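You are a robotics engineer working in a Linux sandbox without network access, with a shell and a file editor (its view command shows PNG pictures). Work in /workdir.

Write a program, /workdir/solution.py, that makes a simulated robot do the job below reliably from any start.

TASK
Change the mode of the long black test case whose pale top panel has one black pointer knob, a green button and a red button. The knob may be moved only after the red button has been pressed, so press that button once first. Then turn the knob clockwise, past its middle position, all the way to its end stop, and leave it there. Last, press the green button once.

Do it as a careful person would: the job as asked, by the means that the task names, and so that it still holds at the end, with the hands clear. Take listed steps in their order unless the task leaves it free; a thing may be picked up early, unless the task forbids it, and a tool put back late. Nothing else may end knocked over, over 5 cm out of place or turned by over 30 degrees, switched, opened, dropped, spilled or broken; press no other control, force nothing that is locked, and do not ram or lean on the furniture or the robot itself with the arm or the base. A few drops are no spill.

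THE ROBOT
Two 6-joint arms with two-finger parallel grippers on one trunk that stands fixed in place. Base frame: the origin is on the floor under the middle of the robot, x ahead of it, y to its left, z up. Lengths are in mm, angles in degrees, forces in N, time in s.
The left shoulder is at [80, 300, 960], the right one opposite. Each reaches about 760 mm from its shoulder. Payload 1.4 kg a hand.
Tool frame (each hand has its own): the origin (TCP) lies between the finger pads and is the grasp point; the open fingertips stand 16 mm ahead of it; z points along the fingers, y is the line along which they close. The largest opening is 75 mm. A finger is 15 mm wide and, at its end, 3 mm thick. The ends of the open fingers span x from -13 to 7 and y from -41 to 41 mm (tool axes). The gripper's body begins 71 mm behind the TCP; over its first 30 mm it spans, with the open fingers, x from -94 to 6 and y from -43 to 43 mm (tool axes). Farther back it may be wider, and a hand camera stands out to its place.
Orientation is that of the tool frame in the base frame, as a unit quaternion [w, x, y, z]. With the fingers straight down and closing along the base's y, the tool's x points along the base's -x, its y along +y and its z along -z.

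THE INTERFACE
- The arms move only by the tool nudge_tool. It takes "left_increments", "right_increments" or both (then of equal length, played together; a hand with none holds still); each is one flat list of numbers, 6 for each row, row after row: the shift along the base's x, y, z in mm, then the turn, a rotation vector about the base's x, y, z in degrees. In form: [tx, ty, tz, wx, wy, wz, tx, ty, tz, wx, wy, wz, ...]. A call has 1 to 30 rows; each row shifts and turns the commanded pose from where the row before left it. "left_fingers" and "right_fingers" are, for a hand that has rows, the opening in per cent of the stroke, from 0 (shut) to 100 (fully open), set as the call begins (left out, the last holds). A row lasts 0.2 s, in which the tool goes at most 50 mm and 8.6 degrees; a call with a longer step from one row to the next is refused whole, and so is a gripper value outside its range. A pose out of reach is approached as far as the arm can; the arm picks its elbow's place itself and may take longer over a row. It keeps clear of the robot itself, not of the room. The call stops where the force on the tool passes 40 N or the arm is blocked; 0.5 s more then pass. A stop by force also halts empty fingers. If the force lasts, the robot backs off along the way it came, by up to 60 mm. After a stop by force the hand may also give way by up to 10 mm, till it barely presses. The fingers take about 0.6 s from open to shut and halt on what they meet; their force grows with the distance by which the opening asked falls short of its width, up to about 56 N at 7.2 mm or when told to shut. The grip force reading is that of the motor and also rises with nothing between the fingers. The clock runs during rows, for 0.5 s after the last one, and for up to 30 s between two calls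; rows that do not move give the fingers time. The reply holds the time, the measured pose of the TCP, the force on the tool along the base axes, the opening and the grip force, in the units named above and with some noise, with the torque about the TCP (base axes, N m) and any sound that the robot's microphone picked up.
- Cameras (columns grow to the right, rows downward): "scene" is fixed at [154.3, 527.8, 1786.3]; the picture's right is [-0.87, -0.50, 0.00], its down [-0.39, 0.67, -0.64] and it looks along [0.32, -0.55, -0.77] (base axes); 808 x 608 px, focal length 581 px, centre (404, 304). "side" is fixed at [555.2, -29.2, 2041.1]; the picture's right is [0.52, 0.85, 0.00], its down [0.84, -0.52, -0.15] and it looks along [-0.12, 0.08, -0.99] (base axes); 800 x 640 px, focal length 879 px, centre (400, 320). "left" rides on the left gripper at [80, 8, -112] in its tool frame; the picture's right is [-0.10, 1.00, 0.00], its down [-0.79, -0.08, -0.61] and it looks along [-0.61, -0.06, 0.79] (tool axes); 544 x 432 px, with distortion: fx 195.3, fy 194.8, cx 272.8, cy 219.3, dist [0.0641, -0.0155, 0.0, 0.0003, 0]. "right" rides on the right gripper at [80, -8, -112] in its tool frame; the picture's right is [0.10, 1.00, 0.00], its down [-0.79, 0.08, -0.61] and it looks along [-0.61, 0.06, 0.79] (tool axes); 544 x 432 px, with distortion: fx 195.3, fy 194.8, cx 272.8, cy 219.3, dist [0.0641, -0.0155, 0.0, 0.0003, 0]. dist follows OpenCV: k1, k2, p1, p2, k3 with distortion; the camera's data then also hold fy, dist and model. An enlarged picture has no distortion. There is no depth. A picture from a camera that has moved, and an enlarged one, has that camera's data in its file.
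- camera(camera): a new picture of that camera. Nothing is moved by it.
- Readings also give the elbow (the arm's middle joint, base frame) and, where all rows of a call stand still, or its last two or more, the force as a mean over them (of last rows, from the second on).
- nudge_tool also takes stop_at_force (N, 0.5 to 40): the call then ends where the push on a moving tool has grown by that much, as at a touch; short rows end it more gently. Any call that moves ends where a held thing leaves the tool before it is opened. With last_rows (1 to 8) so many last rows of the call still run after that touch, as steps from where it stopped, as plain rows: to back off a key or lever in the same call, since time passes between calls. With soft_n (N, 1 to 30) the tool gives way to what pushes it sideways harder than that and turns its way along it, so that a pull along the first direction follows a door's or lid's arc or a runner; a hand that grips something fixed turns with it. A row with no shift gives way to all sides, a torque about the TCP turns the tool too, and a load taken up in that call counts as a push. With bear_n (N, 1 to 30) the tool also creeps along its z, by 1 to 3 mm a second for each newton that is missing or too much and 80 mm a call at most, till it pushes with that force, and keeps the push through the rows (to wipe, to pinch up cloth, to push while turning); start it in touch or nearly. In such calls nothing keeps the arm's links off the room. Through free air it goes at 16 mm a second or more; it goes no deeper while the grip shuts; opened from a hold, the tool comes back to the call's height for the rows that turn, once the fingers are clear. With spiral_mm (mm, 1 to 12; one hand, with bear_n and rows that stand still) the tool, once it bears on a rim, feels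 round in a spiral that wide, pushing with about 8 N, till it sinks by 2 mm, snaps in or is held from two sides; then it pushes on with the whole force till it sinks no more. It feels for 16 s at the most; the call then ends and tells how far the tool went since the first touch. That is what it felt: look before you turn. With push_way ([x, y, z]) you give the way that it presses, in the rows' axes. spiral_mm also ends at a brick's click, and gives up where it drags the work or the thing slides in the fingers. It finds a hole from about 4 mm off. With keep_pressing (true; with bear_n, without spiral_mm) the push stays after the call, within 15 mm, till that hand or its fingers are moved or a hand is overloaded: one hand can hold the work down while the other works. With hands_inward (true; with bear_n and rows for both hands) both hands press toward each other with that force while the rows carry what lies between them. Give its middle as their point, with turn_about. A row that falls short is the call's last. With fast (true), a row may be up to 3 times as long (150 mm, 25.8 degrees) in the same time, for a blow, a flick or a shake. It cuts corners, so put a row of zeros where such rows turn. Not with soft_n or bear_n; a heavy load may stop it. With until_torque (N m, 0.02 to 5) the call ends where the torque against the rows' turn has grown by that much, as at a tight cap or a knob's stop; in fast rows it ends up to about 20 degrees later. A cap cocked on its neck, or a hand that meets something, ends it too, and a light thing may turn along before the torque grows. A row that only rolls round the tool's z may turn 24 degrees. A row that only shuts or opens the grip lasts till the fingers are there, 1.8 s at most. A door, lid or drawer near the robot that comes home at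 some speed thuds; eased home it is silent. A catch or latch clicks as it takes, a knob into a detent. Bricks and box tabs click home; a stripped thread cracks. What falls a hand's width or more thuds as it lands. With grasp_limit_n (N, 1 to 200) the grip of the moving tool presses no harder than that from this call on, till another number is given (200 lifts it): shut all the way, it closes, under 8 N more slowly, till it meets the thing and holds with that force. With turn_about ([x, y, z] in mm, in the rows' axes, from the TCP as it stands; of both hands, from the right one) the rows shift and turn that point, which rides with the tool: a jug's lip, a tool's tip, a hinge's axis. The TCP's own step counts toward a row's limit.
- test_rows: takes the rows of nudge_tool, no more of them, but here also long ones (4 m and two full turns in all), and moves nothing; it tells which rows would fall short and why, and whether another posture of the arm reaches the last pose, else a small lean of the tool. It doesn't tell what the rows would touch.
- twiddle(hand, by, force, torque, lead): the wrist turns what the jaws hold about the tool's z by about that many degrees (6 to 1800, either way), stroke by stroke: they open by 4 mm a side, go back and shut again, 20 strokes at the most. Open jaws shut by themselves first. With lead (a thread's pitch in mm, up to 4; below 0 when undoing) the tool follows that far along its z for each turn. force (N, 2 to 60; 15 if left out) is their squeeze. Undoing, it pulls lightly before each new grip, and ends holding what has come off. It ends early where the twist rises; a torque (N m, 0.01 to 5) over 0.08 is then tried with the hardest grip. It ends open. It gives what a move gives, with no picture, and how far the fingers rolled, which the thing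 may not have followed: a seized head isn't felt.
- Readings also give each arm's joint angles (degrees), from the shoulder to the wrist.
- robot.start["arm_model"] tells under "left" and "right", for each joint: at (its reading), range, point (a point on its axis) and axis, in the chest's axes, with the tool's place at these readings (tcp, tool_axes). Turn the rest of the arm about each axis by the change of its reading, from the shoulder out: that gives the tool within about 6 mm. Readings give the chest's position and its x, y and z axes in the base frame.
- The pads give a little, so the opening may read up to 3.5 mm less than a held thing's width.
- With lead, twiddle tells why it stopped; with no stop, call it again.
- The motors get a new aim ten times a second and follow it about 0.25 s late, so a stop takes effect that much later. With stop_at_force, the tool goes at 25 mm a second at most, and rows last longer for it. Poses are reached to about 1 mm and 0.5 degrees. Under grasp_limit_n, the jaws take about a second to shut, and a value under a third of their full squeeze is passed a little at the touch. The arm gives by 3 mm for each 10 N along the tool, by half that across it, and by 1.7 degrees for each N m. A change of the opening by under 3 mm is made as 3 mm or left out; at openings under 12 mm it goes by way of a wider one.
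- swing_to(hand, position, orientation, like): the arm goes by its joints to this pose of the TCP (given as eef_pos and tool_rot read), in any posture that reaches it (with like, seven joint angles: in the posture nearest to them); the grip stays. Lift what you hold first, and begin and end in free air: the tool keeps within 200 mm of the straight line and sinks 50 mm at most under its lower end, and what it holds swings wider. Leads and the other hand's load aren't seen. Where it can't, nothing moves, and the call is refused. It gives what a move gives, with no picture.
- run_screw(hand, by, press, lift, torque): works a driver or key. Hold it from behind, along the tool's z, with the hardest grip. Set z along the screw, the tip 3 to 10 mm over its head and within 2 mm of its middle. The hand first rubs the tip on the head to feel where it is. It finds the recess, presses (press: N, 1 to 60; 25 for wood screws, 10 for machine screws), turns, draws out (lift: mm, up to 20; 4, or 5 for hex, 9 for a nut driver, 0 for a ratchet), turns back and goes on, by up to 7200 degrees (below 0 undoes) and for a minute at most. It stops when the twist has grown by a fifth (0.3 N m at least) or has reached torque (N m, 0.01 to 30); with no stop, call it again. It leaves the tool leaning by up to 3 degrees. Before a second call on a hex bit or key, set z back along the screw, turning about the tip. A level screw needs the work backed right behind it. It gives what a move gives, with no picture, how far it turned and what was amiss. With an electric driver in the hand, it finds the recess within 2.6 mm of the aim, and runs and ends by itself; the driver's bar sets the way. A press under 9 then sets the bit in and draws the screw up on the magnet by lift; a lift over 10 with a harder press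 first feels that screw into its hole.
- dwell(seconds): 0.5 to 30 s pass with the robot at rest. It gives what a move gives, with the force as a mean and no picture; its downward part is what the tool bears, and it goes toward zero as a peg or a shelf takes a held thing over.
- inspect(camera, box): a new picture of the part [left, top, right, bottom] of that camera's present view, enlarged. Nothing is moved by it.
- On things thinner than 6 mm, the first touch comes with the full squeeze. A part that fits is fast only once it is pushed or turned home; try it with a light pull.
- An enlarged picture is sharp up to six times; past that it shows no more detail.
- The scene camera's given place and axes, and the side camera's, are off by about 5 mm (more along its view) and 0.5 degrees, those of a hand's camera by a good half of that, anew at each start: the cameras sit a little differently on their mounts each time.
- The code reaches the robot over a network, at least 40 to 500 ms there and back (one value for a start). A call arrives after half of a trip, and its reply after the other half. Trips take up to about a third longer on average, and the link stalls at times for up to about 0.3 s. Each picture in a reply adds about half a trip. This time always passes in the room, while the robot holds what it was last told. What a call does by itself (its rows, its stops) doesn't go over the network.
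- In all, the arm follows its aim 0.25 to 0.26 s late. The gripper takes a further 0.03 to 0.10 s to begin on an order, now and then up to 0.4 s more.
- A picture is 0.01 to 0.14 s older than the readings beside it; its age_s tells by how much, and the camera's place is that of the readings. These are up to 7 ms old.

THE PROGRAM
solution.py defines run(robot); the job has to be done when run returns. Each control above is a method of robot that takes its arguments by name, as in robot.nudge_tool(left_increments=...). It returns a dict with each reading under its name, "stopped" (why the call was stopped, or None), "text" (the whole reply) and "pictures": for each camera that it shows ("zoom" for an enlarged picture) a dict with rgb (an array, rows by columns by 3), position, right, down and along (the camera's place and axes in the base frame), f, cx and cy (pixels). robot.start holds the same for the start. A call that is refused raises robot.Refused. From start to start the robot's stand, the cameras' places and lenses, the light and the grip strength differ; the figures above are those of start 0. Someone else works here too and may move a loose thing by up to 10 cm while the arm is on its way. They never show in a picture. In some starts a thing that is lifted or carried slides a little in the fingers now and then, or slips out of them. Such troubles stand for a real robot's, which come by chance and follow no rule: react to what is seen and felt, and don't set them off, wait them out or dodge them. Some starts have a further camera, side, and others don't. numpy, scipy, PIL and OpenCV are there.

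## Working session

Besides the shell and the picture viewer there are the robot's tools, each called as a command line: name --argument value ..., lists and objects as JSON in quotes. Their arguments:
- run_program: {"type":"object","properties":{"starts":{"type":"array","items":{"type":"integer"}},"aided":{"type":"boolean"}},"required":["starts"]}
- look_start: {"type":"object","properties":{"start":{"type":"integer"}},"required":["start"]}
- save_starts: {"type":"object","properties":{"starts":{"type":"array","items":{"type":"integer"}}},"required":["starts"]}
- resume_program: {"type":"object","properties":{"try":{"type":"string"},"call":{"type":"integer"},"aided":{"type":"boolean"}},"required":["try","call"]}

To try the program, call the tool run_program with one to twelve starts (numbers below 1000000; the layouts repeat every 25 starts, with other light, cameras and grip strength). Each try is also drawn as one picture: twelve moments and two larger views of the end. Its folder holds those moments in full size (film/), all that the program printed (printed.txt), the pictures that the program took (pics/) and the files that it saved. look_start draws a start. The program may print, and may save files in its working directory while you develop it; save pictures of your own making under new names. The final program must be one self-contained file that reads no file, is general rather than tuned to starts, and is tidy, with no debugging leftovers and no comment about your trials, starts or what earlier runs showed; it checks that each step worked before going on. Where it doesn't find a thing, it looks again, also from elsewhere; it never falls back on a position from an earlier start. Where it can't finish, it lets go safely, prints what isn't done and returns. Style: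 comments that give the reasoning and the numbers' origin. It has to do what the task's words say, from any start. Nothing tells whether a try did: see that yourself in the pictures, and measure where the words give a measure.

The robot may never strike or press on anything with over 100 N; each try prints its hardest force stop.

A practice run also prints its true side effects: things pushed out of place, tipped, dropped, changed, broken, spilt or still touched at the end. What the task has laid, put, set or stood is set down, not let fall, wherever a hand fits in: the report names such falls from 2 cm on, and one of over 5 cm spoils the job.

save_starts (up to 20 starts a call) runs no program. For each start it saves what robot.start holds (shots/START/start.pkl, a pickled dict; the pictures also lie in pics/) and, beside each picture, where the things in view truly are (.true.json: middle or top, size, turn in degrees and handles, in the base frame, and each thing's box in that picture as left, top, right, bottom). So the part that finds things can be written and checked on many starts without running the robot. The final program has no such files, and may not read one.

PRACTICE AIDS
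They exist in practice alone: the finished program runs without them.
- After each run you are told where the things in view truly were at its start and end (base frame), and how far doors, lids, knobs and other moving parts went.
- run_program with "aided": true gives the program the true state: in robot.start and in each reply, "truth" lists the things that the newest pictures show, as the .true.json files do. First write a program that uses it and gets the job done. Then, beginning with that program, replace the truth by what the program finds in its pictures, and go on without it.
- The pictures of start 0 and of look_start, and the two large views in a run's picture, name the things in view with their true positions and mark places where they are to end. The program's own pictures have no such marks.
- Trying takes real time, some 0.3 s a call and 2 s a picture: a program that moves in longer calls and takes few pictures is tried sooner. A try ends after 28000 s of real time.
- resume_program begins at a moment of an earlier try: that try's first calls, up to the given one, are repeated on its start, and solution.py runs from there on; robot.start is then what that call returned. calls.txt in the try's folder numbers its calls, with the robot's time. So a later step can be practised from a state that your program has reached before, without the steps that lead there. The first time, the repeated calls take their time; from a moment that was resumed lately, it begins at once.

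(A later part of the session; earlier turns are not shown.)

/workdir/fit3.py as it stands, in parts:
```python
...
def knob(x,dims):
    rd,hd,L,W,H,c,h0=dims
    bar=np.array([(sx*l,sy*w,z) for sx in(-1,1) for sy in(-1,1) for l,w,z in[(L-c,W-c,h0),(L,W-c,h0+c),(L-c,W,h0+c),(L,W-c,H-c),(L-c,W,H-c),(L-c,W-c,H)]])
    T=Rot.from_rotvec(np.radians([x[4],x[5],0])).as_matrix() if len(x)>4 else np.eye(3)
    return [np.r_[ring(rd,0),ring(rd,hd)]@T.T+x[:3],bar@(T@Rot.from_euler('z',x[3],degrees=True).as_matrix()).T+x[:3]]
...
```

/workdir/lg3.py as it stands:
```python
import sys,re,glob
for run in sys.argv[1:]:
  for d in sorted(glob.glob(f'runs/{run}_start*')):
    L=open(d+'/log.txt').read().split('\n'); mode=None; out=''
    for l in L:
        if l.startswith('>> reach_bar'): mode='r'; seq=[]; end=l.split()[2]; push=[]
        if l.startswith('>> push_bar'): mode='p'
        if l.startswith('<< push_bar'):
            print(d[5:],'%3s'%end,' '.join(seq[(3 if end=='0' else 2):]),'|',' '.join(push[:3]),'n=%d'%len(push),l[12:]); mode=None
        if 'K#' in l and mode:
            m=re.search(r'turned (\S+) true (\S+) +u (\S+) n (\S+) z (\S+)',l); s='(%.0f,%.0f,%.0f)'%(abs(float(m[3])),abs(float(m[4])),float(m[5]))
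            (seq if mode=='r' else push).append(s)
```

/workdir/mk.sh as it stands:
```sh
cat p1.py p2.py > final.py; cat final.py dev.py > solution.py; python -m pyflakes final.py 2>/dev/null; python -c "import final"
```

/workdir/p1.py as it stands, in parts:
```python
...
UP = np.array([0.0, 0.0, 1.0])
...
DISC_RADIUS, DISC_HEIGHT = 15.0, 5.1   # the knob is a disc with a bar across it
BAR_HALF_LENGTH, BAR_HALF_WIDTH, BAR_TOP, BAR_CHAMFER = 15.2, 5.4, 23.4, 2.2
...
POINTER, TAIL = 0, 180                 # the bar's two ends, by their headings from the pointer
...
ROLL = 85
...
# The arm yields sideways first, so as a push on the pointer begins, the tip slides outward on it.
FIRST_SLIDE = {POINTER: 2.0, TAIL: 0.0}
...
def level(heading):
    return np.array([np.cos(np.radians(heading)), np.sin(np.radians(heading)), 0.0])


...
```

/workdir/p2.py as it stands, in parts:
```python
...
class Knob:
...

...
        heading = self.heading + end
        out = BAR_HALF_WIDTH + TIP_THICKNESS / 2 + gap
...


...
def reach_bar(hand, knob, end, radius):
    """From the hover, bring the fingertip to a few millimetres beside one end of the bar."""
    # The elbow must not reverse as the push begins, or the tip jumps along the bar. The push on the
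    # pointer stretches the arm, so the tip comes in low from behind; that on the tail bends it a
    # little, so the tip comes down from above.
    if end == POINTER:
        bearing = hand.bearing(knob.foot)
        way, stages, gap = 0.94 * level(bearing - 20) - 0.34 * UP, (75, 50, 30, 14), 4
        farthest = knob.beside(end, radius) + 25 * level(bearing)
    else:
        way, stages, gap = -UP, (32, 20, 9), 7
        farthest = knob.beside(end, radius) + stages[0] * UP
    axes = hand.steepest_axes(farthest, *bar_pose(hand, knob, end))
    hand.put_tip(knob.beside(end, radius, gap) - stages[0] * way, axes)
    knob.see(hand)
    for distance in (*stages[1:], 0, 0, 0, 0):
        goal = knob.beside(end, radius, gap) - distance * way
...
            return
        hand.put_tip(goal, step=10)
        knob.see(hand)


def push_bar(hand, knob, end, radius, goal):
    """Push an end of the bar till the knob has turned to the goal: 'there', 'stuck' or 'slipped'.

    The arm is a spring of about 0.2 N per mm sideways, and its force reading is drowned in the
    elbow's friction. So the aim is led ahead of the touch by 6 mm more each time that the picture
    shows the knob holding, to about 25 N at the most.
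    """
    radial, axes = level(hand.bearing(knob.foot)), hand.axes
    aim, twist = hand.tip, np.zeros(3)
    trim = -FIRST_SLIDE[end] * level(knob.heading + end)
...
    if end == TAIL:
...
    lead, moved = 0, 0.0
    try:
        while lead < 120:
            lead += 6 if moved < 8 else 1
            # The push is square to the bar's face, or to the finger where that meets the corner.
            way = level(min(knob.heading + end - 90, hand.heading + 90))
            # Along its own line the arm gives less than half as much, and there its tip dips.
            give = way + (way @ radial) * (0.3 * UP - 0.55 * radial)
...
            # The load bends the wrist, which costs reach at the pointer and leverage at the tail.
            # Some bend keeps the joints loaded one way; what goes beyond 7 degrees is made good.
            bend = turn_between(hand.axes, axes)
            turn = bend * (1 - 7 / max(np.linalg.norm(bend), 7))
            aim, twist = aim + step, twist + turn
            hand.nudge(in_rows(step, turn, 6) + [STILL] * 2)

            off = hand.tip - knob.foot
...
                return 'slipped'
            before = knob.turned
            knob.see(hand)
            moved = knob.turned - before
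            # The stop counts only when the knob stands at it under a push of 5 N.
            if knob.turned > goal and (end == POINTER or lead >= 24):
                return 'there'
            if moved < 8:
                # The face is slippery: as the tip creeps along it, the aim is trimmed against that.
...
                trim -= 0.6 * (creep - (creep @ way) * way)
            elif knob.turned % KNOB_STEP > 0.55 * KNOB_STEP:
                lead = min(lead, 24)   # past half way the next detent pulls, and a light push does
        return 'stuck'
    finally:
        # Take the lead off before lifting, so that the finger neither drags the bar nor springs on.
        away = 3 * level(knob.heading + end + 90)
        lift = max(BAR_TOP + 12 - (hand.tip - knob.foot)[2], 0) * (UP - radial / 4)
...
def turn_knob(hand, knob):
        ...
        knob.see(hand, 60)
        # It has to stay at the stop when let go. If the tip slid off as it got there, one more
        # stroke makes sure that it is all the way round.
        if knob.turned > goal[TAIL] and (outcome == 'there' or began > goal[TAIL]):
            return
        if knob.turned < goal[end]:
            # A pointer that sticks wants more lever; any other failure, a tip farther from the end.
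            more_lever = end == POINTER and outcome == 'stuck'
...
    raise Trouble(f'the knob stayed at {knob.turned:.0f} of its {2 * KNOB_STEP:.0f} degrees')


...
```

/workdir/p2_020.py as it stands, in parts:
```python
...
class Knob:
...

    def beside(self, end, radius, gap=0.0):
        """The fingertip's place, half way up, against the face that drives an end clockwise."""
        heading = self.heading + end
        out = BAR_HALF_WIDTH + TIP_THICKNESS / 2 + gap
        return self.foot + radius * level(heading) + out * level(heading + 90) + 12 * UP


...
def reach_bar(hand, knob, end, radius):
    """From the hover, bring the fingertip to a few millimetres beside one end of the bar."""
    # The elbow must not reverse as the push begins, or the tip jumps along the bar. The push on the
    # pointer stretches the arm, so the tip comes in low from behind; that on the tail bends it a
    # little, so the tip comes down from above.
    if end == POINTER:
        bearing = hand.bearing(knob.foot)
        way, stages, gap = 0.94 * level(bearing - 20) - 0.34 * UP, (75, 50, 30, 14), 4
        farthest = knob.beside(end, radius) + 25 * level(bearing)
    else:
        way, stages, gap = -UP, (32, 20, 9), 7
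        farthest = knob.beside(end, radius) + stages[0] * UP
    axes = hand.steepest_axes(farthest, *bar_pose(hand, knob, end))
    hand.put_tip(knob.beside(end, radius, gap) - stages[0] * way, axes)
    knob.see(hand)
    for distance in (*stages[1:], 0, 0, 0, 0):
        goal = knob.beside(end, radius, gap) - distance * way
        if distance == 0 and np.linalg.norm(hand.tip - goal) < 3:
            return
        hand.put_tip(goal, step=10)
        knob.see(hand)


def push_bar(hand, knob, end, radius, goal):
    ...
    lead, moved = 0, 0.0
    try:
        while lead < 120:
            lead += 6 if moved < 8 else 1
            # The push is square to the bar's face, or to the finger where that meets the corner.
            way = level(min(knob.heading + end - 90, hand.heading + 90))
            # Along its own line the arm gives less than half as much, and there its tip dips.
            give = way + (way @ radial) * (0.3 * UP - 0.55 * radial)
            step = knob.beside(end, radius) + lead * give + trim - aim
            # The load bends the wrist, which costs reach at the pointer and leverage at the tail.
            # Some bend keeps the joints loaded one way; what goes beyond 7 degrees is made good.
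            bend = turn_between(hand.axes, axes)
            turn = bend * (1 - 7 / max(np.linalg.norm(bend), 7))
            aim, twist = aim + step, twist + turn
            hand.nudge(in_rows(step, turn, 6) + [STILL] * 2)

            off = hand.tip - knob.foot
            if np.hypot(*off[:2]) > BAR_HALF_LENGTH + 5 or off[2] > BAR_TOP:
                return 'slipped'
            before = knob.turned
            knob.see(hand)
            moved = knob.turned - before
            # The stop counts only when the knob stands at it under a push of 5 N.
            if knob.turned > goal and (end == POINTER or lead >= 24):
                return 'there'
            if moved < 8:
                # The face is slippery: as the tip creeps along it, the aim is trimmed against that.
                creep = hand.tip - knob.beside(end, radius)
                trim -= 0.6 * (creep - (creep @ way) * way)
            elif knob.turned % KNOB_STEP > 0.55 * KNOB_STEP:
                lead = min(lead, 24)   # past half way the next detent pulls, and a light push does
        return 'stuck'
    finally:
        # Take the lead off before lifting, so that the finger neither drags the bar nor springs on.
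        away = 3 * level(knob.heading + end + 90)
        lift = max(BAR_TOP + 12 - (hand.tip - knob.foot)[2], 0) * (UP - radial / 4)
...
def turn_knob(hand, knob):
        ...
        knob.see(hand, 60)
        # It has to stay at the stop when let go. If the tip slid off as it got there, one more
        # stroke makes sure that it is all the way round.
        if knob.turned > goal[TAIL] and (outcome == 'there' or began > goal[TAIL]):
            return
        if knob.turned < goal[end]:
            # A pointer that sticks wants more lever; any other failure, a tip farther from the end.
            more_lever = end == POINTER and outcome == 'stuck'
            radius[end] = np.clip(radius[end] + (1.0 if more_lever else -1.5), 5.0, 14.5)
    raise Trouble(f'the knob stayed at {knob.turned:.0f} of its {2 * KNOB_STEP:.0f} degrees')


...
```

```bash
cd /workdir; cp p2.py p2_020.py; python - <<'P'
s=open('p2.py').read()
def rep(a,b):
    global s
    assert s.count(a)==1,a
    s=s.replace(a,b)
rep('''    def beside(self, end, radius, gap=0.0):
        """The fingertip's place, half way up, against the face that drives an end clockwise."""
''','''    def beside(self, end, radius, gap=0.0, height=PUSH_HEIGHT):
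        """The fingertip's place against the face that drives an end of the bar clockwise."""
''')
rep("+ out * level(heading + 90) + 12 * UP","+ out * level(heading + 90) + height * UP")
rep('''        if distance == 0 and np.linalg.norm(hand.tip - goal) < 3:
            return
''','''        off = hand.tip - goal
        if distance == 0 and np.hypot(*off[:2]) < 3 and abs(off[2]) < 4:
            return
''')
rep('''    trim = -FIRST_SLIDE[end] * level(knob.heading + end)
''','''    trim = -FIRST_SLIDE[end] * level(knob.heading + end)
    height, highest = PUSH_HEIGHT, BAR_TOP
    if end == TAIL:
        # The tip came down and must not be sent up again. The leaning finger meets the corner some
        # 6 mm above its tip, and has no lever once that is on the bar's top edge.
        height = np.clip((aim - knob.foot)[2] - 1, DISC_HEIGHT + 3, PUSH_HEIGHT)
        highest -= 7
''')
rep("step = knob.beside(end, radius) + lead","step = knob.beside(end, radius, 0, height) + lead")
rep("or off[2] > BAR_TOP:","or off[2] > highest:")
rep("creep = hand.tip - knob.beside(end, radius)","creep = hand.tip - knob.beside(end, radius, 0, height)")
rep("-1.5), 5.0, 14.5)","-1.5), 6.5, 14.5)")
open('p2.py','w').write(s)
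s=open('p1.py').read()
rep('''# The arm yields sideways first''','''PUSH_HEIGHT = 12.0                     # of the fingertip over the knob's foot: half way up the bar
# The arm yields sideways first''')
open('p1.py','w').write(s)
P
sh mk.sh; awk 'length>100' final.py; wc -l final.py
```

```text
768 final.py
```

run_program --starts '[44,45,23,42,3,36]' --aided true

```text
start 44: the program ran to its end; ended at 247 s after 195 calls; force stops 0; side effects: none; picture: runs/021_start44/film.png
truly, at the start (base frame, mm): loop injection set stop button middle [530.0, -80.0, 1097.0], slid to -0.0 (shut 0.0, open 3.0); loop injection set mode dial middle [540.0, 120.0, 1101.0], turned to 0.0 degrees (shut 0.0, open 100.0); loop injection set start button middle [530.0, -20.0, 1097.0], slid to -0.0 (shut 0.0, open 3.0); data card stand middle [350.0, -350.0, 944.0], turned -90.0 degrees; mica test capacitor middle [380.0, -650.0, 901.0], turned -90.0 degrees; flight case lid middle [600.0, -600.0, 1110.0], turned -180.0 degrees
truly, at the end (base frame, mm): loop injection set stop button middle [530.0, -80.0, 1097.0], slid to -0.0 (shut 0.0, open 3.0); loop injection set mode dial middle [540.0, 120.0, 1101.0], turned to 100.0 degrees (shut 0.0, open 100.0); loop injection set start button middle [530.0, -20.0, 1097.0], slid to -0.0 (shut 0.0, open 3.0); data card stand middle [350.0, -350.0, 944.0], turned -90.0 degrees
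truly, parts that move: loop injection set stop button slides from 0 (shut) to 3 (open) mm: -0 at the start, -0 to 3 on the way, -0 at the end; loop injection set mode dial turns from 0 (shut) to 100 (open) degrees: 0 at the start, 0 to 100 on the way, 100 at the end; loop injection set start button slides from 0 (shut) to 3 (open) mm: -0 at the start, -0 to 3 on the way, -0 at the end; loop injection set power switch turns from 0 (shut) to 50 (open) degrees: -0 at the start, -0 to -0 on the way, -0 at the end

start 45: the program ran to its end; ended at 129 s after 127 calls; force stops 0; side effects: none; picture: runs/021_start45/film.png
truly, at the start (base frame, mm): loop injection set stop button middle [530.0, -80.0, 1097.0], slid to -0.0 (shut 0.0, open 3.0); loop injection set mode dial middle [540.0, 120.0, 1101.0], turned to 0.0 degrees (shut 0.0, open 100.0); loop injection set start button middle [530.0, -20.0, 1097.0], slid to -0.0 (shut 0.0, open 3.0); data card stand middle [350.0, -350.0, 944.0], turned -90.0 degrees; mica test capacitor middle [380.0, -650.0, 901.0], turned -90.0 degrees; mica test capacitor middle [450.0, -650.0, 901.0], turned -90.0 degrees; flight case lid middle [600.0, -600.0, 1110.0], turned -180.0 degrees
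truly, at the end (base frame, mm): loop injection set stop button middle [530.0, -80.0, 1097.0], slid to -0.0 (shut 0.0, open 3.0); loop injection set mode dial middle [540.0, 120.0, 1101.0], turned to 100.0 degrees (shut 0.0, open 100.0); loop injection set start button middle [530.0, -20.0, 1097.0], slid to -0.0 (shut 0.0, open 3.0); data card stand middle [350.0, -350.0, 944.0], turned -90.0 degrees
truly, parts that move: loop injection set stop button slides from 0 (shut) to 3 (open) mm: -0 at the start, -0 to 3 on the way, -0 at the end; loop injection set mode dial turns from 0 (shut) to 100 (open) degrees: 0 at the start, 0 to 100 on the way, 100 at the end; loop injection set start button slides from 0 (shut) to 3 (open) mm: -0 at the start, -0 to 3 on the way, -0 at the end; loop injection set power switch turns from 0 (shut) to 50 (open) degrees: -0 at the start, -0 to -0 on the way, -0 at the end

start 23: the program ran to its end; ended at 135 s after 125 calls; force stops 0; side effects: none; picture: runs/021_start23/film.png
truly, at the start (base frame, mm): loop injection set stop button middle [530.0, -80.0, 1097.0], slid to -0.0 (shut 0.0, open 3.0); loop injection set mode dial middle [540.0, 120.0, 1101.0], turned to 0.0 degrees (shut 0.0, open 100.0); loop injection set start button middle [530.0, -20.0, 1097.0], slid to -0.0 (shut 0.0, open 3.0); data card stand middle [350.0, -350.0, 944.0], turned -90.0 degrees; mica test capacitor middle [380.0, -650.0, 901.0], turned -90.0 degrees; mica test capacitor middle [450.0, -650.0, 901.0], turned -90.0 degrees; flight case lid middle [600.0, -600.0, 1110.0], turned -180.0 degrees
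truly, at the end (base frame, mm): loop injection set stop button middle [530.0, -80.0, 1097.0], slid to -0.0 (shut 0.0, open 3.0); loop injection set mode dial middle [540.0, 120.0, 1101.0], turned to 100.0 degrees (shut 0.0, open 100.0); loop injection set start button middle [530.0, -20.0, 1097.0], slid to -0.0 (shut 0.0, open 3.0); data card stand middle [350.0, -350.0, 944.0], turned -90.0 degrees; loop injection set middle [620.0, -80.0, 1007.0], turned -90.0 degrees; loop injection set power switch middle [715.0, -360.0, 1104.0], turned to -0.0 degrees (shut 0.0, open 50.0)
truly, parts that move: loop injection set stop button slides from 0 (shut) to 3 (open) mm: -0 at the start, -0 to 3 on the way, -0 at the end; loop injection set mode dial turns from 0 (shut) to 100 (open) degrees: 0 at the start, 0 to 100 on the way, 100 at the end; loop injection set start button slides from 0 (shut) to 3 (open) mm: -0 at the start, -0 to 3 on the way, -0 at the end; loop injection set power switch turns from 0 (shut) to 50 (open) degrees: -0 at the start, -0 to -0 on the way, -0 at the end

start 42: the program ran to its end; ended at 185 s after 125 calls; force stops 0; side effects: none; picture: runs/021_start42/film.png
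truly, at the start (base frame, mm): loop injection set stop button middle [530.0, -80.0, 1097.0], slid to -0.0 (shut 0.0, open 3.0); loop injection set mode dial middle [540.0, 120.0, 1101.0], turned to 0.0 degrees (shut 0.0, open 100.0); loop injection set start button middle [530.0, -20.0, 1097.0], slid to -0.0 (shut 0.0, open 3.0); data card stand middle [350.0, -350.0, 944.0], turned -90.0 degrees; mica test capacitor middle [380.0, -650.0, 901.0], turned -90.0 degrees; mica test capacitor middle [450.0, -650.0, 901.0], turned -90.0 degrees; flight case lid middle [600.0, -600.0, 1110.0], turned -180.0 degrees
truly, at the end (base frame, mm): loop injection set stop button middle [530.0, -80.0, 1097.0], slid to -0.0 (shut 0.0, open 3.0); loop injection set mode dial middle [540.0, 120.0, 1101.0], turned to 100.0 degrees (shut 0.0, open 100.0); loop injection set start button middle [530.0, -20.0, 1097.0], slid to -0.0 (shut 0.0, open 3.0); data card stand middle [350.0, -350.0, 944.0], turned -90.0 degrees
truly, parts that move: loop injection set stop button slides from 0 (shut) to 3 (open) mm: -0 at the start, -0 to 3 on the way, -0 at the end; loop injection set mode dial turns from 0 (shut) to 100 (open) degrees: 0 at the start, 0 to 100 on the way, 100 at the end; loop injection set start button slides from 0 (shut) to 3 (open) mm: -0 at the start, -0 to 3 on the way, -0 at the end; loop injection set power switch turns from 0 (shut) to 50 (open) degrees: -0 at the start, -0 to -0 on the way, -0 at the end

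start 3: the program ran to its end; ended at 131 s after 119 calls; force stops 0; side effects: none; picture: runs/021_start3/film.png
truly, at the start (base frame, mm): loop injection set stop button middle [580.0, -80.0, 1097.0], slid to -0.0 (shut 0.0, open 3.0); loop injection set mode dial middle [590.0, 120.0, 1101.0], turned to 0.0 degrees (shut 0.0, open 100.0); loop injection set start button middle [580.0, -20.0, 1097.0], slid to -0.0 (shut 0.0, open 3.0); data card stand middle [400.0, -350.0, 944.0], turned -90.0 degrees; mica test capacitor middle [430.0, -650.0, 901.0], turned -90.0 degrees; mica test capacitor middle [500.0, -650.0, 901.0], turned -90.0 degrees; far console wide bay left door middle [369.0, 279.0, 470.0], turned to 0.0 degrees (shut 0.0, open 105.0)
truly, at the end (base frame, mm): loop injection set stop button middle [580.0, -80.0, 1097.0], slid to -0.0 (shut 0.0, open 3.0); loop injection set mode dial middle [590.0, 120.0, 1101.0], turned to 100.0 degrees (shut 0.0, open 100.0); loop injection set start button middle [580.0, -20.0, 1097.0], slid to -0.0 (shut 0.0, open 3.0); data card stand middle [400.0, -350.0, 944.0], turned -90.0 degrees
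truly, parts that move: loop injection set stop button slides from 0 (shut) to 3 (open) mm: -0 at the start, -0 to 3 on the way, -0 at the end; loop injection set mode dial turns from 0 (shut) to 100 (open) degrees: 0 at the start, 0 to 100 on the way, 100 at the end; loop injection set start button slides from 0 (shut) to 3 (open) mm: -0 at the start, -0 to 3 on the way, -0 at the end; far console wide bay left door turns from 0 (shut) to 105 (open) degrees: 0 at the start, 0 to 0 on the way, 0 at the end; loop injection set power switch turns from 0 (shut) to 50 (open) degrees: -0 at the start, -0 to -0 on the way, -0 at the end

start 36: the program ran to its end; ended at 122 s after 117 calls; force stops 0; side effects: none; picture: runs/021_start36/film.png
truly, at the start (base frame, mm): loop injection set stop button middle [530.0, -80.0, 1097.0], slid to -0.0 (shut 0.0, open 3.0); loop injection set mode dial middle [540.0, 120.0, 1101.0], turned to 0.0 degrees (shut 0.0, open 100.0); loop injection set start button middle [530.0, -20.0, 1097.0], slid to -0.0 (shut 0.0, open 3.0); data card stand middle [350.0, -350.0, 944.0], turned -90.0 degrees; mica test capacitor middle [380.0, -650.0, 901.0], turned -90.0 degrees; mica test capacitor middle [450.0, -650.0, 901.0], turned -90.0 degrees; flight case lid middle [600.0, -600.0, 1110.0], turned -180.0 degrees
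truly, at the end (base frame, mm): loop injection set stop button middle [530.0, -80.0, 1097.0], slid to -0.0 (shut 0.0, open 3.0); loop injection set mode dial middle [540.0, 120.0, 1101.0], turned to 100.0 degrees (shut 0.0, open 100.0); loop injection set start button middle [530.0, -20.0, 1097.0], slid to -0.0 (shut 0.0, open 3.0); data card stand middle [350.0, -350.0, 944.0], turned -90.0 degrees
truly, parts that move: loop injection set stop button slides from 0 (shut) to 3 (open) mm: -0 at the start, -0 to 3 on the way, -0 at the end; loop injection set mode dial turns from 0 (shut) to 100 (open) degrees: 0 at the start, 0 to 100 on the way, 100 at the end; loop injection set start button slides from 0 (shut) to 3 (open) mm: -0 at the start, -0 to 3 on the way, -0 at the end; loop injection set power switch turns from 0 (shut) to 50 (open) degrees: -0 at the start, -0 to -0 on the way, -0 at the end
```

```bash
cd /workdir; python lg3.py 021; sh lg2.sh 021 | cut -c1-330 | grep -v "press "; grep -n "" runs/021_start44/log.txt | sed -n '/>> reach_bar 180/,/<< push_bar/p' | cut -c1-160
```

```text
021_start23   0 (12,20,22) (11,11,13) | (12,6,8) (10,6,12) (11,6,11) n=10 there
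021_start23 180 (8,12,24) (7,12,11) | (9,9,11) (9,9,11) (9,9,10) n=11 there
021_start3   0 (11,21,19) (11,12,10) | (14,7,12) (11,8,11) (12,7,11) n=10 there
021_start3 180 (7,14,19) (8,14,12) | (6,7,11) (6,8,11) (6,8,11) n=9 there
021_start36   0 (10,26,16) (11,11,11) | (12,5,14) (12,5,12) (11,6,11) n=9 there
021_start36 180 (6,14,12) | (8,10,15) (8,10,15) (7,10,15) n=11 there
021_start42   0 (9,25,15) (11,12,10) | (12,6,14) (12,6,12) (12,6,11) n=11 slipped
021_start42 180 (5,16,20) (9,14,6) (8,13,11) | (6,8,13) (6,8,13) (6,9,12) n=10 there
021_start44   0 (13,25,16) (12,10,11) | (12,6,13) (12,6,12) (12,6,12) n=12 slipped
021_start44   0 (2,22,16) (11,12,13) | (11,7,13) (11,7,12) n=2 there
021_start44 180 (4,15,23) (7,14,7) (8,14,7) (8,14,14) | (9,9,16) (9,9,16) (9,10,16) n=7 slipped
021_start44 180 (3,13,15) (5,14,8) | (8,10,10) (8,10,10) (8,10,10) n=17 there
021_start45   0 (11,24,17) (11,11,13) | (11,6,13) (12,6,11) (12,7,12) n=11 there
021_start45 180 (7,12,20) (7,11,11) (8,13,11) | (8,9,12) (8,9,13) (8,9,13) n=12 there
== runs/021_start23
 push_bar 0 13.0 46.0: 2(12,6,8) 1(10,6,12) 1(11,6,11) 1(12,6,11) 2(12,6,11) 2(12,6,11) 3(12,6,11) 4(12,6,12) 8(12,7,12) <click> 55(19,2,18) -> there
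 push_bar 180 8.0 96.0: 56(9,9,11) 56(9,9,11) 55(9,9,10) 56(9,10,10) 56(9,10,10) 55(9,10,10) 55(9,10,10) 55(9,11,10) 56(9,11,10) 56(9,11,10) <click> 101(5,8,10) -> there
== runs/021_start3
 push_bar 0 13.0 46.0: 0(14,7,12) -0(11,8,11) -0(12,7,11) 0(12,8,11) 1(12,8,11) 1(12,8,11) 2(13,8,11) 2(13,8,11) 2(12,8,11) <click> 56(17,7,19) -> there
 push_bar 180 8.0 96.0: 56(6,7,11) 56(6,8,11) 56(6,8,11) 55(6,8,11) 56(6,8,11) 56(6,9,11) 58(6,9,12) 73(5,6,11) <click> 99(10,7,8) -> there
== runs/021_start36
 push_bar 0 13.0 46.0: 0(12,5,14) 0(12,5,12) 0(11,6,11) 0(11,6,11) 1(12,6,11) 2(12,6,10) 3(12,6,10) 6(13,6,10) <click> 54(19,5,20) -> there
 push_bar 180 8.0 96.0: 51(8,10,15) 51(8,10,15) 51(7,10,15) 51(8,11,15) 51(8,11,15) 51(8,11,15) 51(8,11,15) 51(8,11,15) 52(8,11,15) 53(7,11,15) <click> 99(6,7,10) -> there
== runs/021_start42
 push_bar 0 13.0 46.0: 0(12,6,14) 0(12,6,12) 0(12,6,11) 0(11,6,10) 1(12,6,11) 1(12,6,11) 1(12,6,11) 1(12,6,11) 2(12,6,11) 2(11,6,11) 3(12,6,11) fly[ 21.3 -23.3 20.8] <click> -> slipped
 push_bar 180 8.0 96.0: 55(6,8,13) 54(6,8,13) 54(6,9,12) 54(6,9,13) 54(6,9,12) 54(6,9,13) 55(6,9,13) 55(6,9,13) 57(6,9,13) <click> 100(6,6,9) -> there
== runs/021_start44
 push_bar 0 13.0 46.0: -0(12,6,13) -0(12,6,12) -0(12,6,12) -0(11,6,11) -0(12,6,11) 0(11,6,12) 0(12,6,12) 1(12,6,12) 1(12,6,12) 1(12,6,12) 2(12,6,12) 2(12,6,12) fly[ 23.5 -24.3 24.9] -> slipped
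 push_bar 0 11.5 46.0: 40(11,7,13) <click> 49(11,7,12) -> there
 push_bar 180 8.0 96.0: 49(9,9,16) 49(9,9,16) 49(9,10,16) 49(9,10,16) 49(9,10,16) 49(9,11,16) 49(8,11,16) fly[0.3 0.7 0.3] -> slipped
 push_bar 180 6.5 96.0: 50(8,10,10) 50(8,10,10) 50(8,10,10) 50(8,11,10) 50(8,11,10) 50(8,12,10) 50(8,11,10) 50(8,11,10) 50(8,11,10) 51(7,11,10) 51(8,11,10) 51(8,12,10) 51(8,12,10) 52(8,11,10) 54(8,11,10) 54(8,11,10) <click> 99(4,7,9) -> there
== runs/021_start45
 push_bar 0 13.0 46.0: -1(11,6,13) -0(12,6,11) -0(12,7,12) -0(12,7,11) 0(12,7,12) 1(12,7,12) 1(12,7,12) 2(11,7,12) 2(12,7,12) 11(11,7,12) <click> 56(15,5,17) -> there
 push_bar 180 8.0 96.0: 57(8,9,12) 57(8,9,13) 57(8,9,13) 57(8,10,13) 57(8,10,13) 57(8,10,12) 57(8,11,12) 57(8,11,12) 57(8,10,13) 57(8,11,12) 58(8,11,12) <click> 99(5,8,13) -> there
121:>> reach_bar 180 8.0
122:>> steepest_axes -15.884735859591572 85
123:<< steepest_axes lean 48
124:128.2 l d [118.5 -34.  -70.7] got [115.2 -34.  -75.4] F [-7.8, 4.4, -5.7] el 70.1 
125:     K#39 turned 48.6 true 49.4  u -9.0 n -9.5 z 33.9 [ 536.8  131.3 1081.7]
126:129.8 l d [ 1.3 -4.1 -1.9] got [ 2.  -3.1 -2.2] F [-4.2, 1.9, -3.1] el 69.7 
127:     K#40 turned 48.8 true 49.4  u -6.4 n -11.0 z 31.7 [ 536.2  129.4 1081.8]
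128:131.5 l d [ -1.4  -2.9 -10.7] got [ 1.8 -4.3 -8.1] F [1.5, -0.7, 2.6] el 72.0 
129:     K#41 turned 48.8 true 49.4  u -4.5 n -14.9 z 23.3 [ 535.8  129.  1082.1]
130:133.3 l d [ -3.5   1.  -11.3] got [ -2.    0.9 -15.6] F [5.2, -2.0, 4.4] el 76.4 
131:     K#42 turned 49.0 true 49.4  u -6.9 n -14.2 z 7.2 [ 536.3  129.3 1082.6]
132:134.9 l d [-1.1  0.4  4.8] got [-0.8  0.4 -0.1] F [-1.7, 1.6, -3.9] el 76.1 
133:     K#43 turned 48.5 true 49.4  u -7.9 n -13.8 z 6.9 [ 536.4  129.4 1082.8]
134:136.4 l d [-0.1  0.1  5.1] got [-0.7 -0.7  6.8] F [-1.0, 1.8, -3.1] el 74.8 
135:     K#44 turned 48.8 true 49.4  u -8.2 n -14.4 z 14.2 [ 536.   129.3 1082.3]
136:>> push_bar 180 8.0 96.0
137:138.9 l d [ 1.5 13.4 -2.4] got [0.7 8.1 1.8] F [3.2, -4.0, 2.5] el 76.1 
138:     K#45 turned 48.8 true 49.4  u -8.7 n -9.0 z 16.4 [ 537.5  132.1 1081.9]
139:141.1 l d [ 3.3  8.5 -3.1] got [ 0.5  0.1 -0.7] F [0.9, -4.5, 2.5] el 77.3 
140:     K#46 turned 48.9 true 49.5  u -8.6 n -9.4 z 16.1 [ 537.9  132.5 1081.5]
141:143.3 l d [ 2.3  6.1 -2.8] got [ 0.4  0.1 -0.2] F [0.6, -6.2, 3.6] el 78.1 
142:     K#47 turned 49.0 true 49.5  u -8.7 n -9.7 z 16.3 [ 538.4  133.  1081.1]
143:145.5 l d [ 2.5  6.1 -2.9] got [ 0.2  0.3 -0.4] F [-0.6, -5.7, 4.8] el 79.2 
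144:     K#48 turned 49.2 true 49.6  u -8.7 n -9.7 z 16.1 [ 538.6  133.2 1080.9]
145:147.7 l d [ 2.2  5.9 -2.5] got [ 0.4  0.1 -0.4] F [-2.2, -5.9, 4.7] el 79.8 
146:     K#49 turned 49.3 true 49.7  u -8.8 n -10.1 z 16.3 [ 539.1  133.7 1080.4]
147:149.9 l d [ 2.7  6.  -2.7] got [ 0.5 -0.3 -0.5] F [-2.6, -7.8, 5.2] el 80.7 
148:     K#50 turned 49.1 true 49.7  u -8.7 n -10.6 z 16.4 [ 539.4  133.8 1079.8]
149:152.1 l d [ 2.3  5.8 -2.7] got [ 0.4  0.1 -0.3] F [-4.6, -7.5, 5.3] el 81.6 
150:     K#51 turned 49.2 true 49.8  u -8.4 n -11.1 z 16.2 [ 539.5  134.4 1079.7]
151:154.3 l d [ 2.   6.2 -2. ] got [0.3 0.7 0.3] F [-5.6, -8.0, 3.3] el 81.7 
152:156.2 l d [-19.7 -50.2  39.6] got [-5.3 -1.7 25.4] F [-3.3, 2.7, -2.4] el 69.9 
153:<< push_bar slipped
162:>> reach_bar 180 6.5
163:>> steepest_axes -15.894810871073062 85
164:<< steepest_axes lean 48
165:169.9 l d [117.7 -33.4 -68.7] got [114.4 -34.3 -71.7] F [-4.8, 1.1, -3.2] el 68.7 
166:     K#54 turned 49.3 true 50.0  u -7.4 n -10.5 z 36.2 [ 536.7  131.3 1081.6]
167:171.5 l d [ 1.1 -3.2 -4.2] got [ 1.4 -2.4 -0.7] F [-5.1, 3.1, -3.0] el 68.7 
168:     K#55 turned 49.3 true 50.0  u -5.7 n -11.6 z 35.4 [ 536.4  130.  1081.6]
169:173.3 l d [ -0.6  -2.1 -14.4] got [  2.7  -2.2 -19.5] F [2.6, -0.3, 1.2] el 72.9 
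170:     K#56 turned 49.4 true 50.0  u -2.8 n -13.3 z 15.2 [ 536.1  129.3 1082.4]
171:174.9 l d [-3.7 -0.6 -3.2] got [-2.  -1.2 -6.7] F [5.4, -2.7, 3.0] el 74.6 
172:     K#57 turned 49.5 true 50.0  u -5.2 n -14.3 z 8.0 [ 536.4  129.2 1082.9]
173:>> push_bar 180 6.5 96.0
174:177.3 l d [ 0.1 13.2 -0. ] got [-1.8  7.2  1.6] F [4.2, -3.5, 2.2] el 76.6 
175:     K#58 turned 49.5 true 50.0  u -7.7 n -9.8 z 10.0 [ 537.5  132.1 1082.5]
176:179.5 l d [ 3.1  8.5 -1.6] got [ 0.5  0.2 -0.8] F [2.6, -4.3, 3.3] el 77.4 
177:     K#59 turned 49.7 true 50.0  u -7.6 n -10.2 z 9.7 [ 537.9  132.7 1082. ]
178:181.7 l d [ 2.5  6.3 -1.4] got [ 0.1  0.2 -0.3] F [0.9, -6.1, 2.1] el 78.2 
179:     K#60 turned 49.5 true 50.0  u -7.9 n -10.5 z 9.8 [ 538.3  133.2 1081.7]
180:183.9 l d [ 2.6  6.1 -1.1] got [ 0.7  0.1 -0.2] F [-0.1, -6.5, 2.6] el 78.7 
181:     K#61 turned 49.6 true 50.1  u -7.6 n -10.7 z 9.9 [ 538.8  133.4 1081.3]
182:186.1 l d [ 2.5  5.9 -1.2] got [ 0.3  0.  -0.2] F [-0.4, -7.1, 4.3] el 78.8 
183:     K#62 turned 49.5 true 50.1  u -7.5 n -11.2 z 9.8 [ 538.9  134.  1081.3]
184:188.4 l d [ 2.1  6.2 -0.7] got [ 0.1  0.  -0.1] F [-2.0, -7.0, 4.1] el 79.2 
185:     K#63 turned 49.5 true 50.2  u -7.5 n -11.5 z 10.2 [ 539.   134.3 1080.8]
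186:190.5 l d [ 2.   6.  -1.2] got [ 0.1  0.4 -0.3] F [-1.8, -9.1, 4.5] el 80.2 
187:     K#64 turned 50.0 true 50.4  u -7.9 n -11.3 z 9.9 [ 539.6  134.5 1080.7]
188:192.7 l d [ 2.9  5.5 -0.5] got [ 0.2  0.3 -0.2] F [-9.4, -6.3, -2.1] el 80.1 
189:     K#65 turned 50.2 true 50.8  u -7.9 n -11.4 z 9.9 [ 539.8  134.8 1080.6]
190:194.9 l d [ 1.9  6.1 -1.1] got [0.2 0.8 0. ] F [-7.5, -7.3, 0.8] el 80.1 
191:     K#66 turned 50.5 true 51.1  u -7.6 n -10.9 z 10.2 [ 539.8  135.2 1080.3]
192:197.1 l d [ 1.7  6.2 -1.3] got [ 0.2  0.3 -0.1] F [-8.9, -6.9, 2.0] el 80.1 
193:     K#67 turned 51.0 true 51.5  u -7.3 n -11.0 z 10.2 [ 539.8  135.5 1080.2]
194:199.3 l d [ 1.5  6.2 -1.1] got [0.2 0.  0.1] F [-11.4, -7.0, 0.1] el 80.0 
195:     K#68 turned 50.7 true 51.7  u -7.5 n -11.3 z 10.3 [ 540.1  135.8 1080.1]
196:201.5 l d [ 1.9  6.2 -1.3] got [ 0.1  0.4 -0.1] F [-11.2, -7.9, 1.5] el 80.0 
197:     K#69 turned 50.9 true 52.1  u -7.7 n -11.5 z 10.4 [ 540.4  136.5 1080. ]
198:203.7 l d [ 1.9  6.5 -1.3] got [ 0.2  0.4 -0.3] F [-9.2, -11.0, 4.7] el 80.0 
199:     K#70 turned 51.4 true 52.2  u -7.5 n -11.5 z 10.1 [ 540.5  136.8 1080. ]
200:205.9 l d [ 1.5  6.4 -1.1] got [ 0.3  0.5 -0.1] F [-9.2, -13.3, 5.6] el 80.0 
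201:     K#71 turned 51.5 true 52.6  u -7.8 n -11.3 z 9.9 [ 541.2  137.1 1080.1]
202:208.1 l d [ 2.4  6.1 -0.8] got [ 0.1  0.6 -0. ] F [-15.9, -10.4, 3.6] el 79.9 
203:     K#72 turned 53.5 true 54.3  u -7.7 n -11.4 z 10.2 [ 541.6  137.5 1079.7]
204:210.3 l d [ 2.   6.3 -1.4] got [ 0.2  0.5 -0.2] F [-15.9, -10.7, 3.5] el 79.9 
205:     K#73 turned 54.0 true 55.2  u -7.6 n -11.1 z 10.0 [ 541.7  137.7 1079.8]
206:212.4 l d [ 2.1  5.8 -0.7] got [-0.1  9.6 -0.5] F [-16.9, -10.1, 5.3] el 79.9 ['heard: click']
207:     K#74 turned 99.4 true 100.0  u -4.3 n -6.8 z 9.1 [ 541.8  137.8 1080.2]
208:215.6 l d [-41.3 -91.8  42.4] got [-10.3   0.4  33.5] F [-3.7, 3.8, -4.6] el 72.8 
209:<< push_bar there
```

```bash
cd /workdir; python - <<'P'
s=open('p2.py').read()
def rep(a,b):
    global s
    assert s.count(a)==1,a
    s=s.replace(a,b)
rep("while lead < 120:","while lead < 132:")
rep("to about 25 N at the most.","to about 26 N at the most.")
open('p2.py','w').write(s)
P
sh mk.sh; cp final.py solution.py; python -m pyflakes solution.py; awk 'length>100' solution.py; sed -n '/^# -* the knob/,$p' solution.py; grep -n -i -E "start [0-9]|trial|debug|truth|open\(|pickle|run [0-9]" solution.py
```

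```text
# ---------------------------------------------------------------- the knob

class Knob:
    """The knob as a hand's camera last saw it."""

    def __init__(self):
        self.foot = self.middle_mark = self.heading = self.first_heading = None

    @property
    def turned(self):
        """Degrees clockwise from the first mark."""
        return 0.0 if self.first_heading is None else self.first_heading - self.heading

    @property
    def end_to_push(self):
        """Before the middle only the pointer's driving face is turned to the robot, past it only
        the tail's."""
        return POINTER if self.turned < KNOB_STEP - 8 else TAIL

    def find(self, hand):
        controls = hand.survey()
        # The middle mark lies square to the row of controls.
        self.foot, self.middle_mark = controls['knob'], controls['row'] - 90

    def see(self, hand, half_width=45):
        # Guesses on either side, since the bar turned a little each way has much the same outline.
        around = self.middle_mark if self.heading is None else self.heading - 10
        for wider in (1, 1.5):
            pic = hand.look(self.foot + BAR_TOP / 2 * UP, half_width * wider)
            seen = fit_knob(pic, self.foot, [around, around - 35, around + 35])
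            if seen and np.linalg.norm(seen[0] - self.foot) < 1.2 * half_width:
                break
        else:
            raise Lost('the knob is not where it was expected')
        self.foot, self.heading = seen
        if self.first_heading is None:
            marks_done = round((self.middle_mark + KNOB_STEP - self.heading) / KNOB_STEP)
            self.first_heading = self.heading + KNOB_STEP * marks_done

    def beside(self, end, radius, gap=0.0, height=PUSH_HEIGHT):
        """The fingertip's place against the face that drives an end of the bar clockwise."""
        heading = self.heading + end
        out = BAR_HALF_WIDTH + TIP_THICKNESS / 2 + gap
        return self.foot + radius * level(heading) + out * level(heading + 90) + height * UP


def bar_pose(hand, knob, end):
    """The heading and roll that turn the finger's edge on the camera's side to an end of the bar.

    At the tail the finger lies across the bar's corner, nearly along the bar as that will stand at
    the stop. So it has the whole lever, and stays on when the knob snaps round.
    """
    if end == POINTER:
        return hand.bearing(knob.foot) - 8, -ROLL
    return knob.middle_mark - 16, ROLL


def reach_bar(hand, knob, end, radius):
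    """From the hover, bring the fingertip to a few millimetres beside one end of the bar."""
    # The elbow must not reverse as the push begins, or the tip jumps along the bar. The push on the
    # pointer stretches the arm, so the tip comes in low from behind; that on the tail bends it a
    # little, so the tip comes down from above.
    if end == POINTER:
        bearing = hand.bearing(knob.foot)
        way, stages, gap = 0.94 * level(bearing - 20) - 0.34 * UP, (75, 50, 30, 14), 4
        farthest = knob.beside(end, radius) + 25 * level(bearing)
    else:
        way, stages, gap = -UP, (32, 20, 9), 7
        farthest = knob.beside(end, radius) + stages[0] * UP
    axes = hand.steepest_axes(farthest, *bar_pose(hand, knob, end))
    hand.put_tip(knob.beside(end, radius, gap) - stages[0] * way, axes)
    knob.see(hand)
    for distance in (*stages[1:], 0, 0, 0, 0):
        goal = knob.beside(end, radius, gap) - distance * way
        off = hand.tip - goal
        if distance == 0 and np.hypot(*off[:2]) < 3 and abs(off[2]) < 4:
            return
        hand.put_tip(goal, step=10)
        knob.see(hand)


def push_bar(hand, knob, end, radius, goal):
    """Push an end of the bar till the knob has turned to the goal: 'there', 'stuck' or 'slipped'.

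    The arm is a spring of about 0.2 N per mm sideways, and its force reading is drowned in the
    elbow's friction. So the aim is led ahead of the touch by 6 mm more each time that the picture
    shows the knob holding, to about 26 N at the most.
    """
    radial, axes = level(hand.bearing(knob.foot)), hand.axes
    aim, twist = hand.tip, np.zeros(3)
    trim = -FIRST_SLIDE[end] * level(knob.heading + end)
    height, highest = PUSH_HEIGHT, BAR_TOP
    if end == TAIL:
        # The tip came down and must not be sent up again. The leaning finger meets the corner some
        # 6 mm above its tip, and has no lever once that is on the bar's top edge.
        height = np.clip((aim - knob.foot)[2] - 1, DISC_HEIGHT + 3, PUSH_HEIGHT)
        highest -= 7
    lead, moved = 0, 0.0
    try:
        while lead < 132:
            lead += 6 if moved < 8 else 1
            # The push is square to the bar's face, or to the finger where that meets the corner.
            way = level(min(knob.heading + end - 90, hand.heading + 90))
            # Along its own line the arm gives less than half as much, and there its tip dips.
            give = way + (way @ radial) * (0.3 * UP - 0.55 * radial)
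            step = knob.beside(end, radius, 0, height) + lead * give + trim - aim
            # The load bends the wrist, which costs reach at the pointer and leverage at the tail.
            # Some bend keeps the joints loaded one way; what goes beyond 7 degrees is made good.
            bend = turn_between(hand.axes, axes)
            turn = bend * (1 - 7 / max(np.linalg.norm(bend), 7))
            aim, twist = aim + step, twist + turn
            hand.nudge(in_rows(step, turn, 6) + [STILL] * 2)

            off = hand.tip - knob.foot
            if np.hypot(*off[:2]) > BAR_HALF_LENGTH + 5 or off[2] > highest:
                return 'slipped'
            before = knob.turned
            knob.see(hand)
            moved = knob.turned - before
            # The stop counts only when the knob stands at it under a push of 5 N.
            if knob.turned > goal and (end == POINTER or lead >= 24):
                return 'there'
            if moved < 8:
                # The face is slippery: as the tip creeps along it, the aim is trimmed against that.
                creep = hand.tip - knob.beside(end, radius, 0, height)
                trim -= 0.6 * (creep - (creep @ way) * way)
            elif knob.turned % KNOB_STEP > 0.55 * KNOB_STEP:
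                lead = min(lead, 24)   # past half way the next detent pulls, and a light push does
        return 'stuck'
    finally:
        # Take the lead off before lifting, so that the finger neither drags the bar nor springs on.
        away = 3 * level(knob.heading + end + 90)
        lift = max(BAR_TOP + 12 - (hand.tip - knob.foot)[2], 0) * (UP - radial / 4)
        hand.nudge(in_rows(hand.tip + away - aim, -twist, 20) + [lift / 3] * 3)


def turn_knob(hand, knob):
    """Turn the knob clockwise to its end stop: by the pointer to the middle, then by the tail."""
    # The pictures give the angle to about 2 degrees; twice that short of a mark counts as on it.
    goal = {POINTER: KNOB_STEP - 4, TAIL: 2 * KNOB_STEP - 4}
    # The tip bears far out on the pointer for leverage, and reaches 7 mm past the tail's corner.
    radius = {POINTER: 13.0, TAIL: 8.0}
    for _ in range(8):
        knob.find(hand)
        end = knob.end_to_push
        hand.hover(knob.foot, *bar_pose(hand, knob, end))
        knob.see(hand, 70)
        if end != knob.end_to_push:
            continue
        began = knob.turned
        reach_bar(hand, knob, end, radius[end] - FIRST_SLIDE[end])
        outcome = push_bar(hand, knob, end, radius[end], goal[end])
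        if outcome == 'slipped':
            hand.hover(knob.foot, *bar_pose(hand, knob, end))
        else:
            hand.withdraw()
        knob.see(hand, 60)
        # It has to stay at the stop when let go. If the tip slid off as it got there, one more
        # stroke makes sure that it is all the way round.
        if knob.turned > goal[TAIL] and (outcome == 'there' or began > goal[TAIL]):
            return
        if knob.turned < goal[end]:
            # A pointer that sticks wants more lever; any other failure, a tip farther from the end.
            more_lever = end == POINTER and outcome == 'stuck'
            radius[end] = np.clip(radius[end] + (1.0 if more_lever else -1.5), 6.5, 14.5)
    raise Trouble(f'the knob stayed at {knob.turned:.0f} of its {2 * KNOB_STEP:.0f} degrees')


# ---------------------------------------------------------------- the job

def carry_out(hand, step, *args):
    """Do a step, afresh if it loses sight of its control, and in any event leave the case."""
    try:
        for _ in range(2):
            with contextlib.suppress(Lost):
                return step(hand, *args)
        return step(hand, *args)
    finally:
        hand.rest()


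def run(robot):
    left, right = Hand(robot, 'left'), Hand(robot, 'right')
    steps = [('press the red button', right, press, 'red'),
             ('turn the knob to its end stop', left, turn_knob, Knob()),
             ('press the green button', right, press, 'green')]
    try:
        for hand in (right, left):
            hand.rise()
            hand.shut_and_find_tip()
        while steps:
            carry_out(*steps[0][1:])
            steps.pop(0)
    except (Trouble, robot.Refused) as trouble:
        print(f"Stopped, as {trouble}. Not done: {', '.join(step[0] for step in steps) or 'none'}.")
python3.13: No module named pyflakes
```

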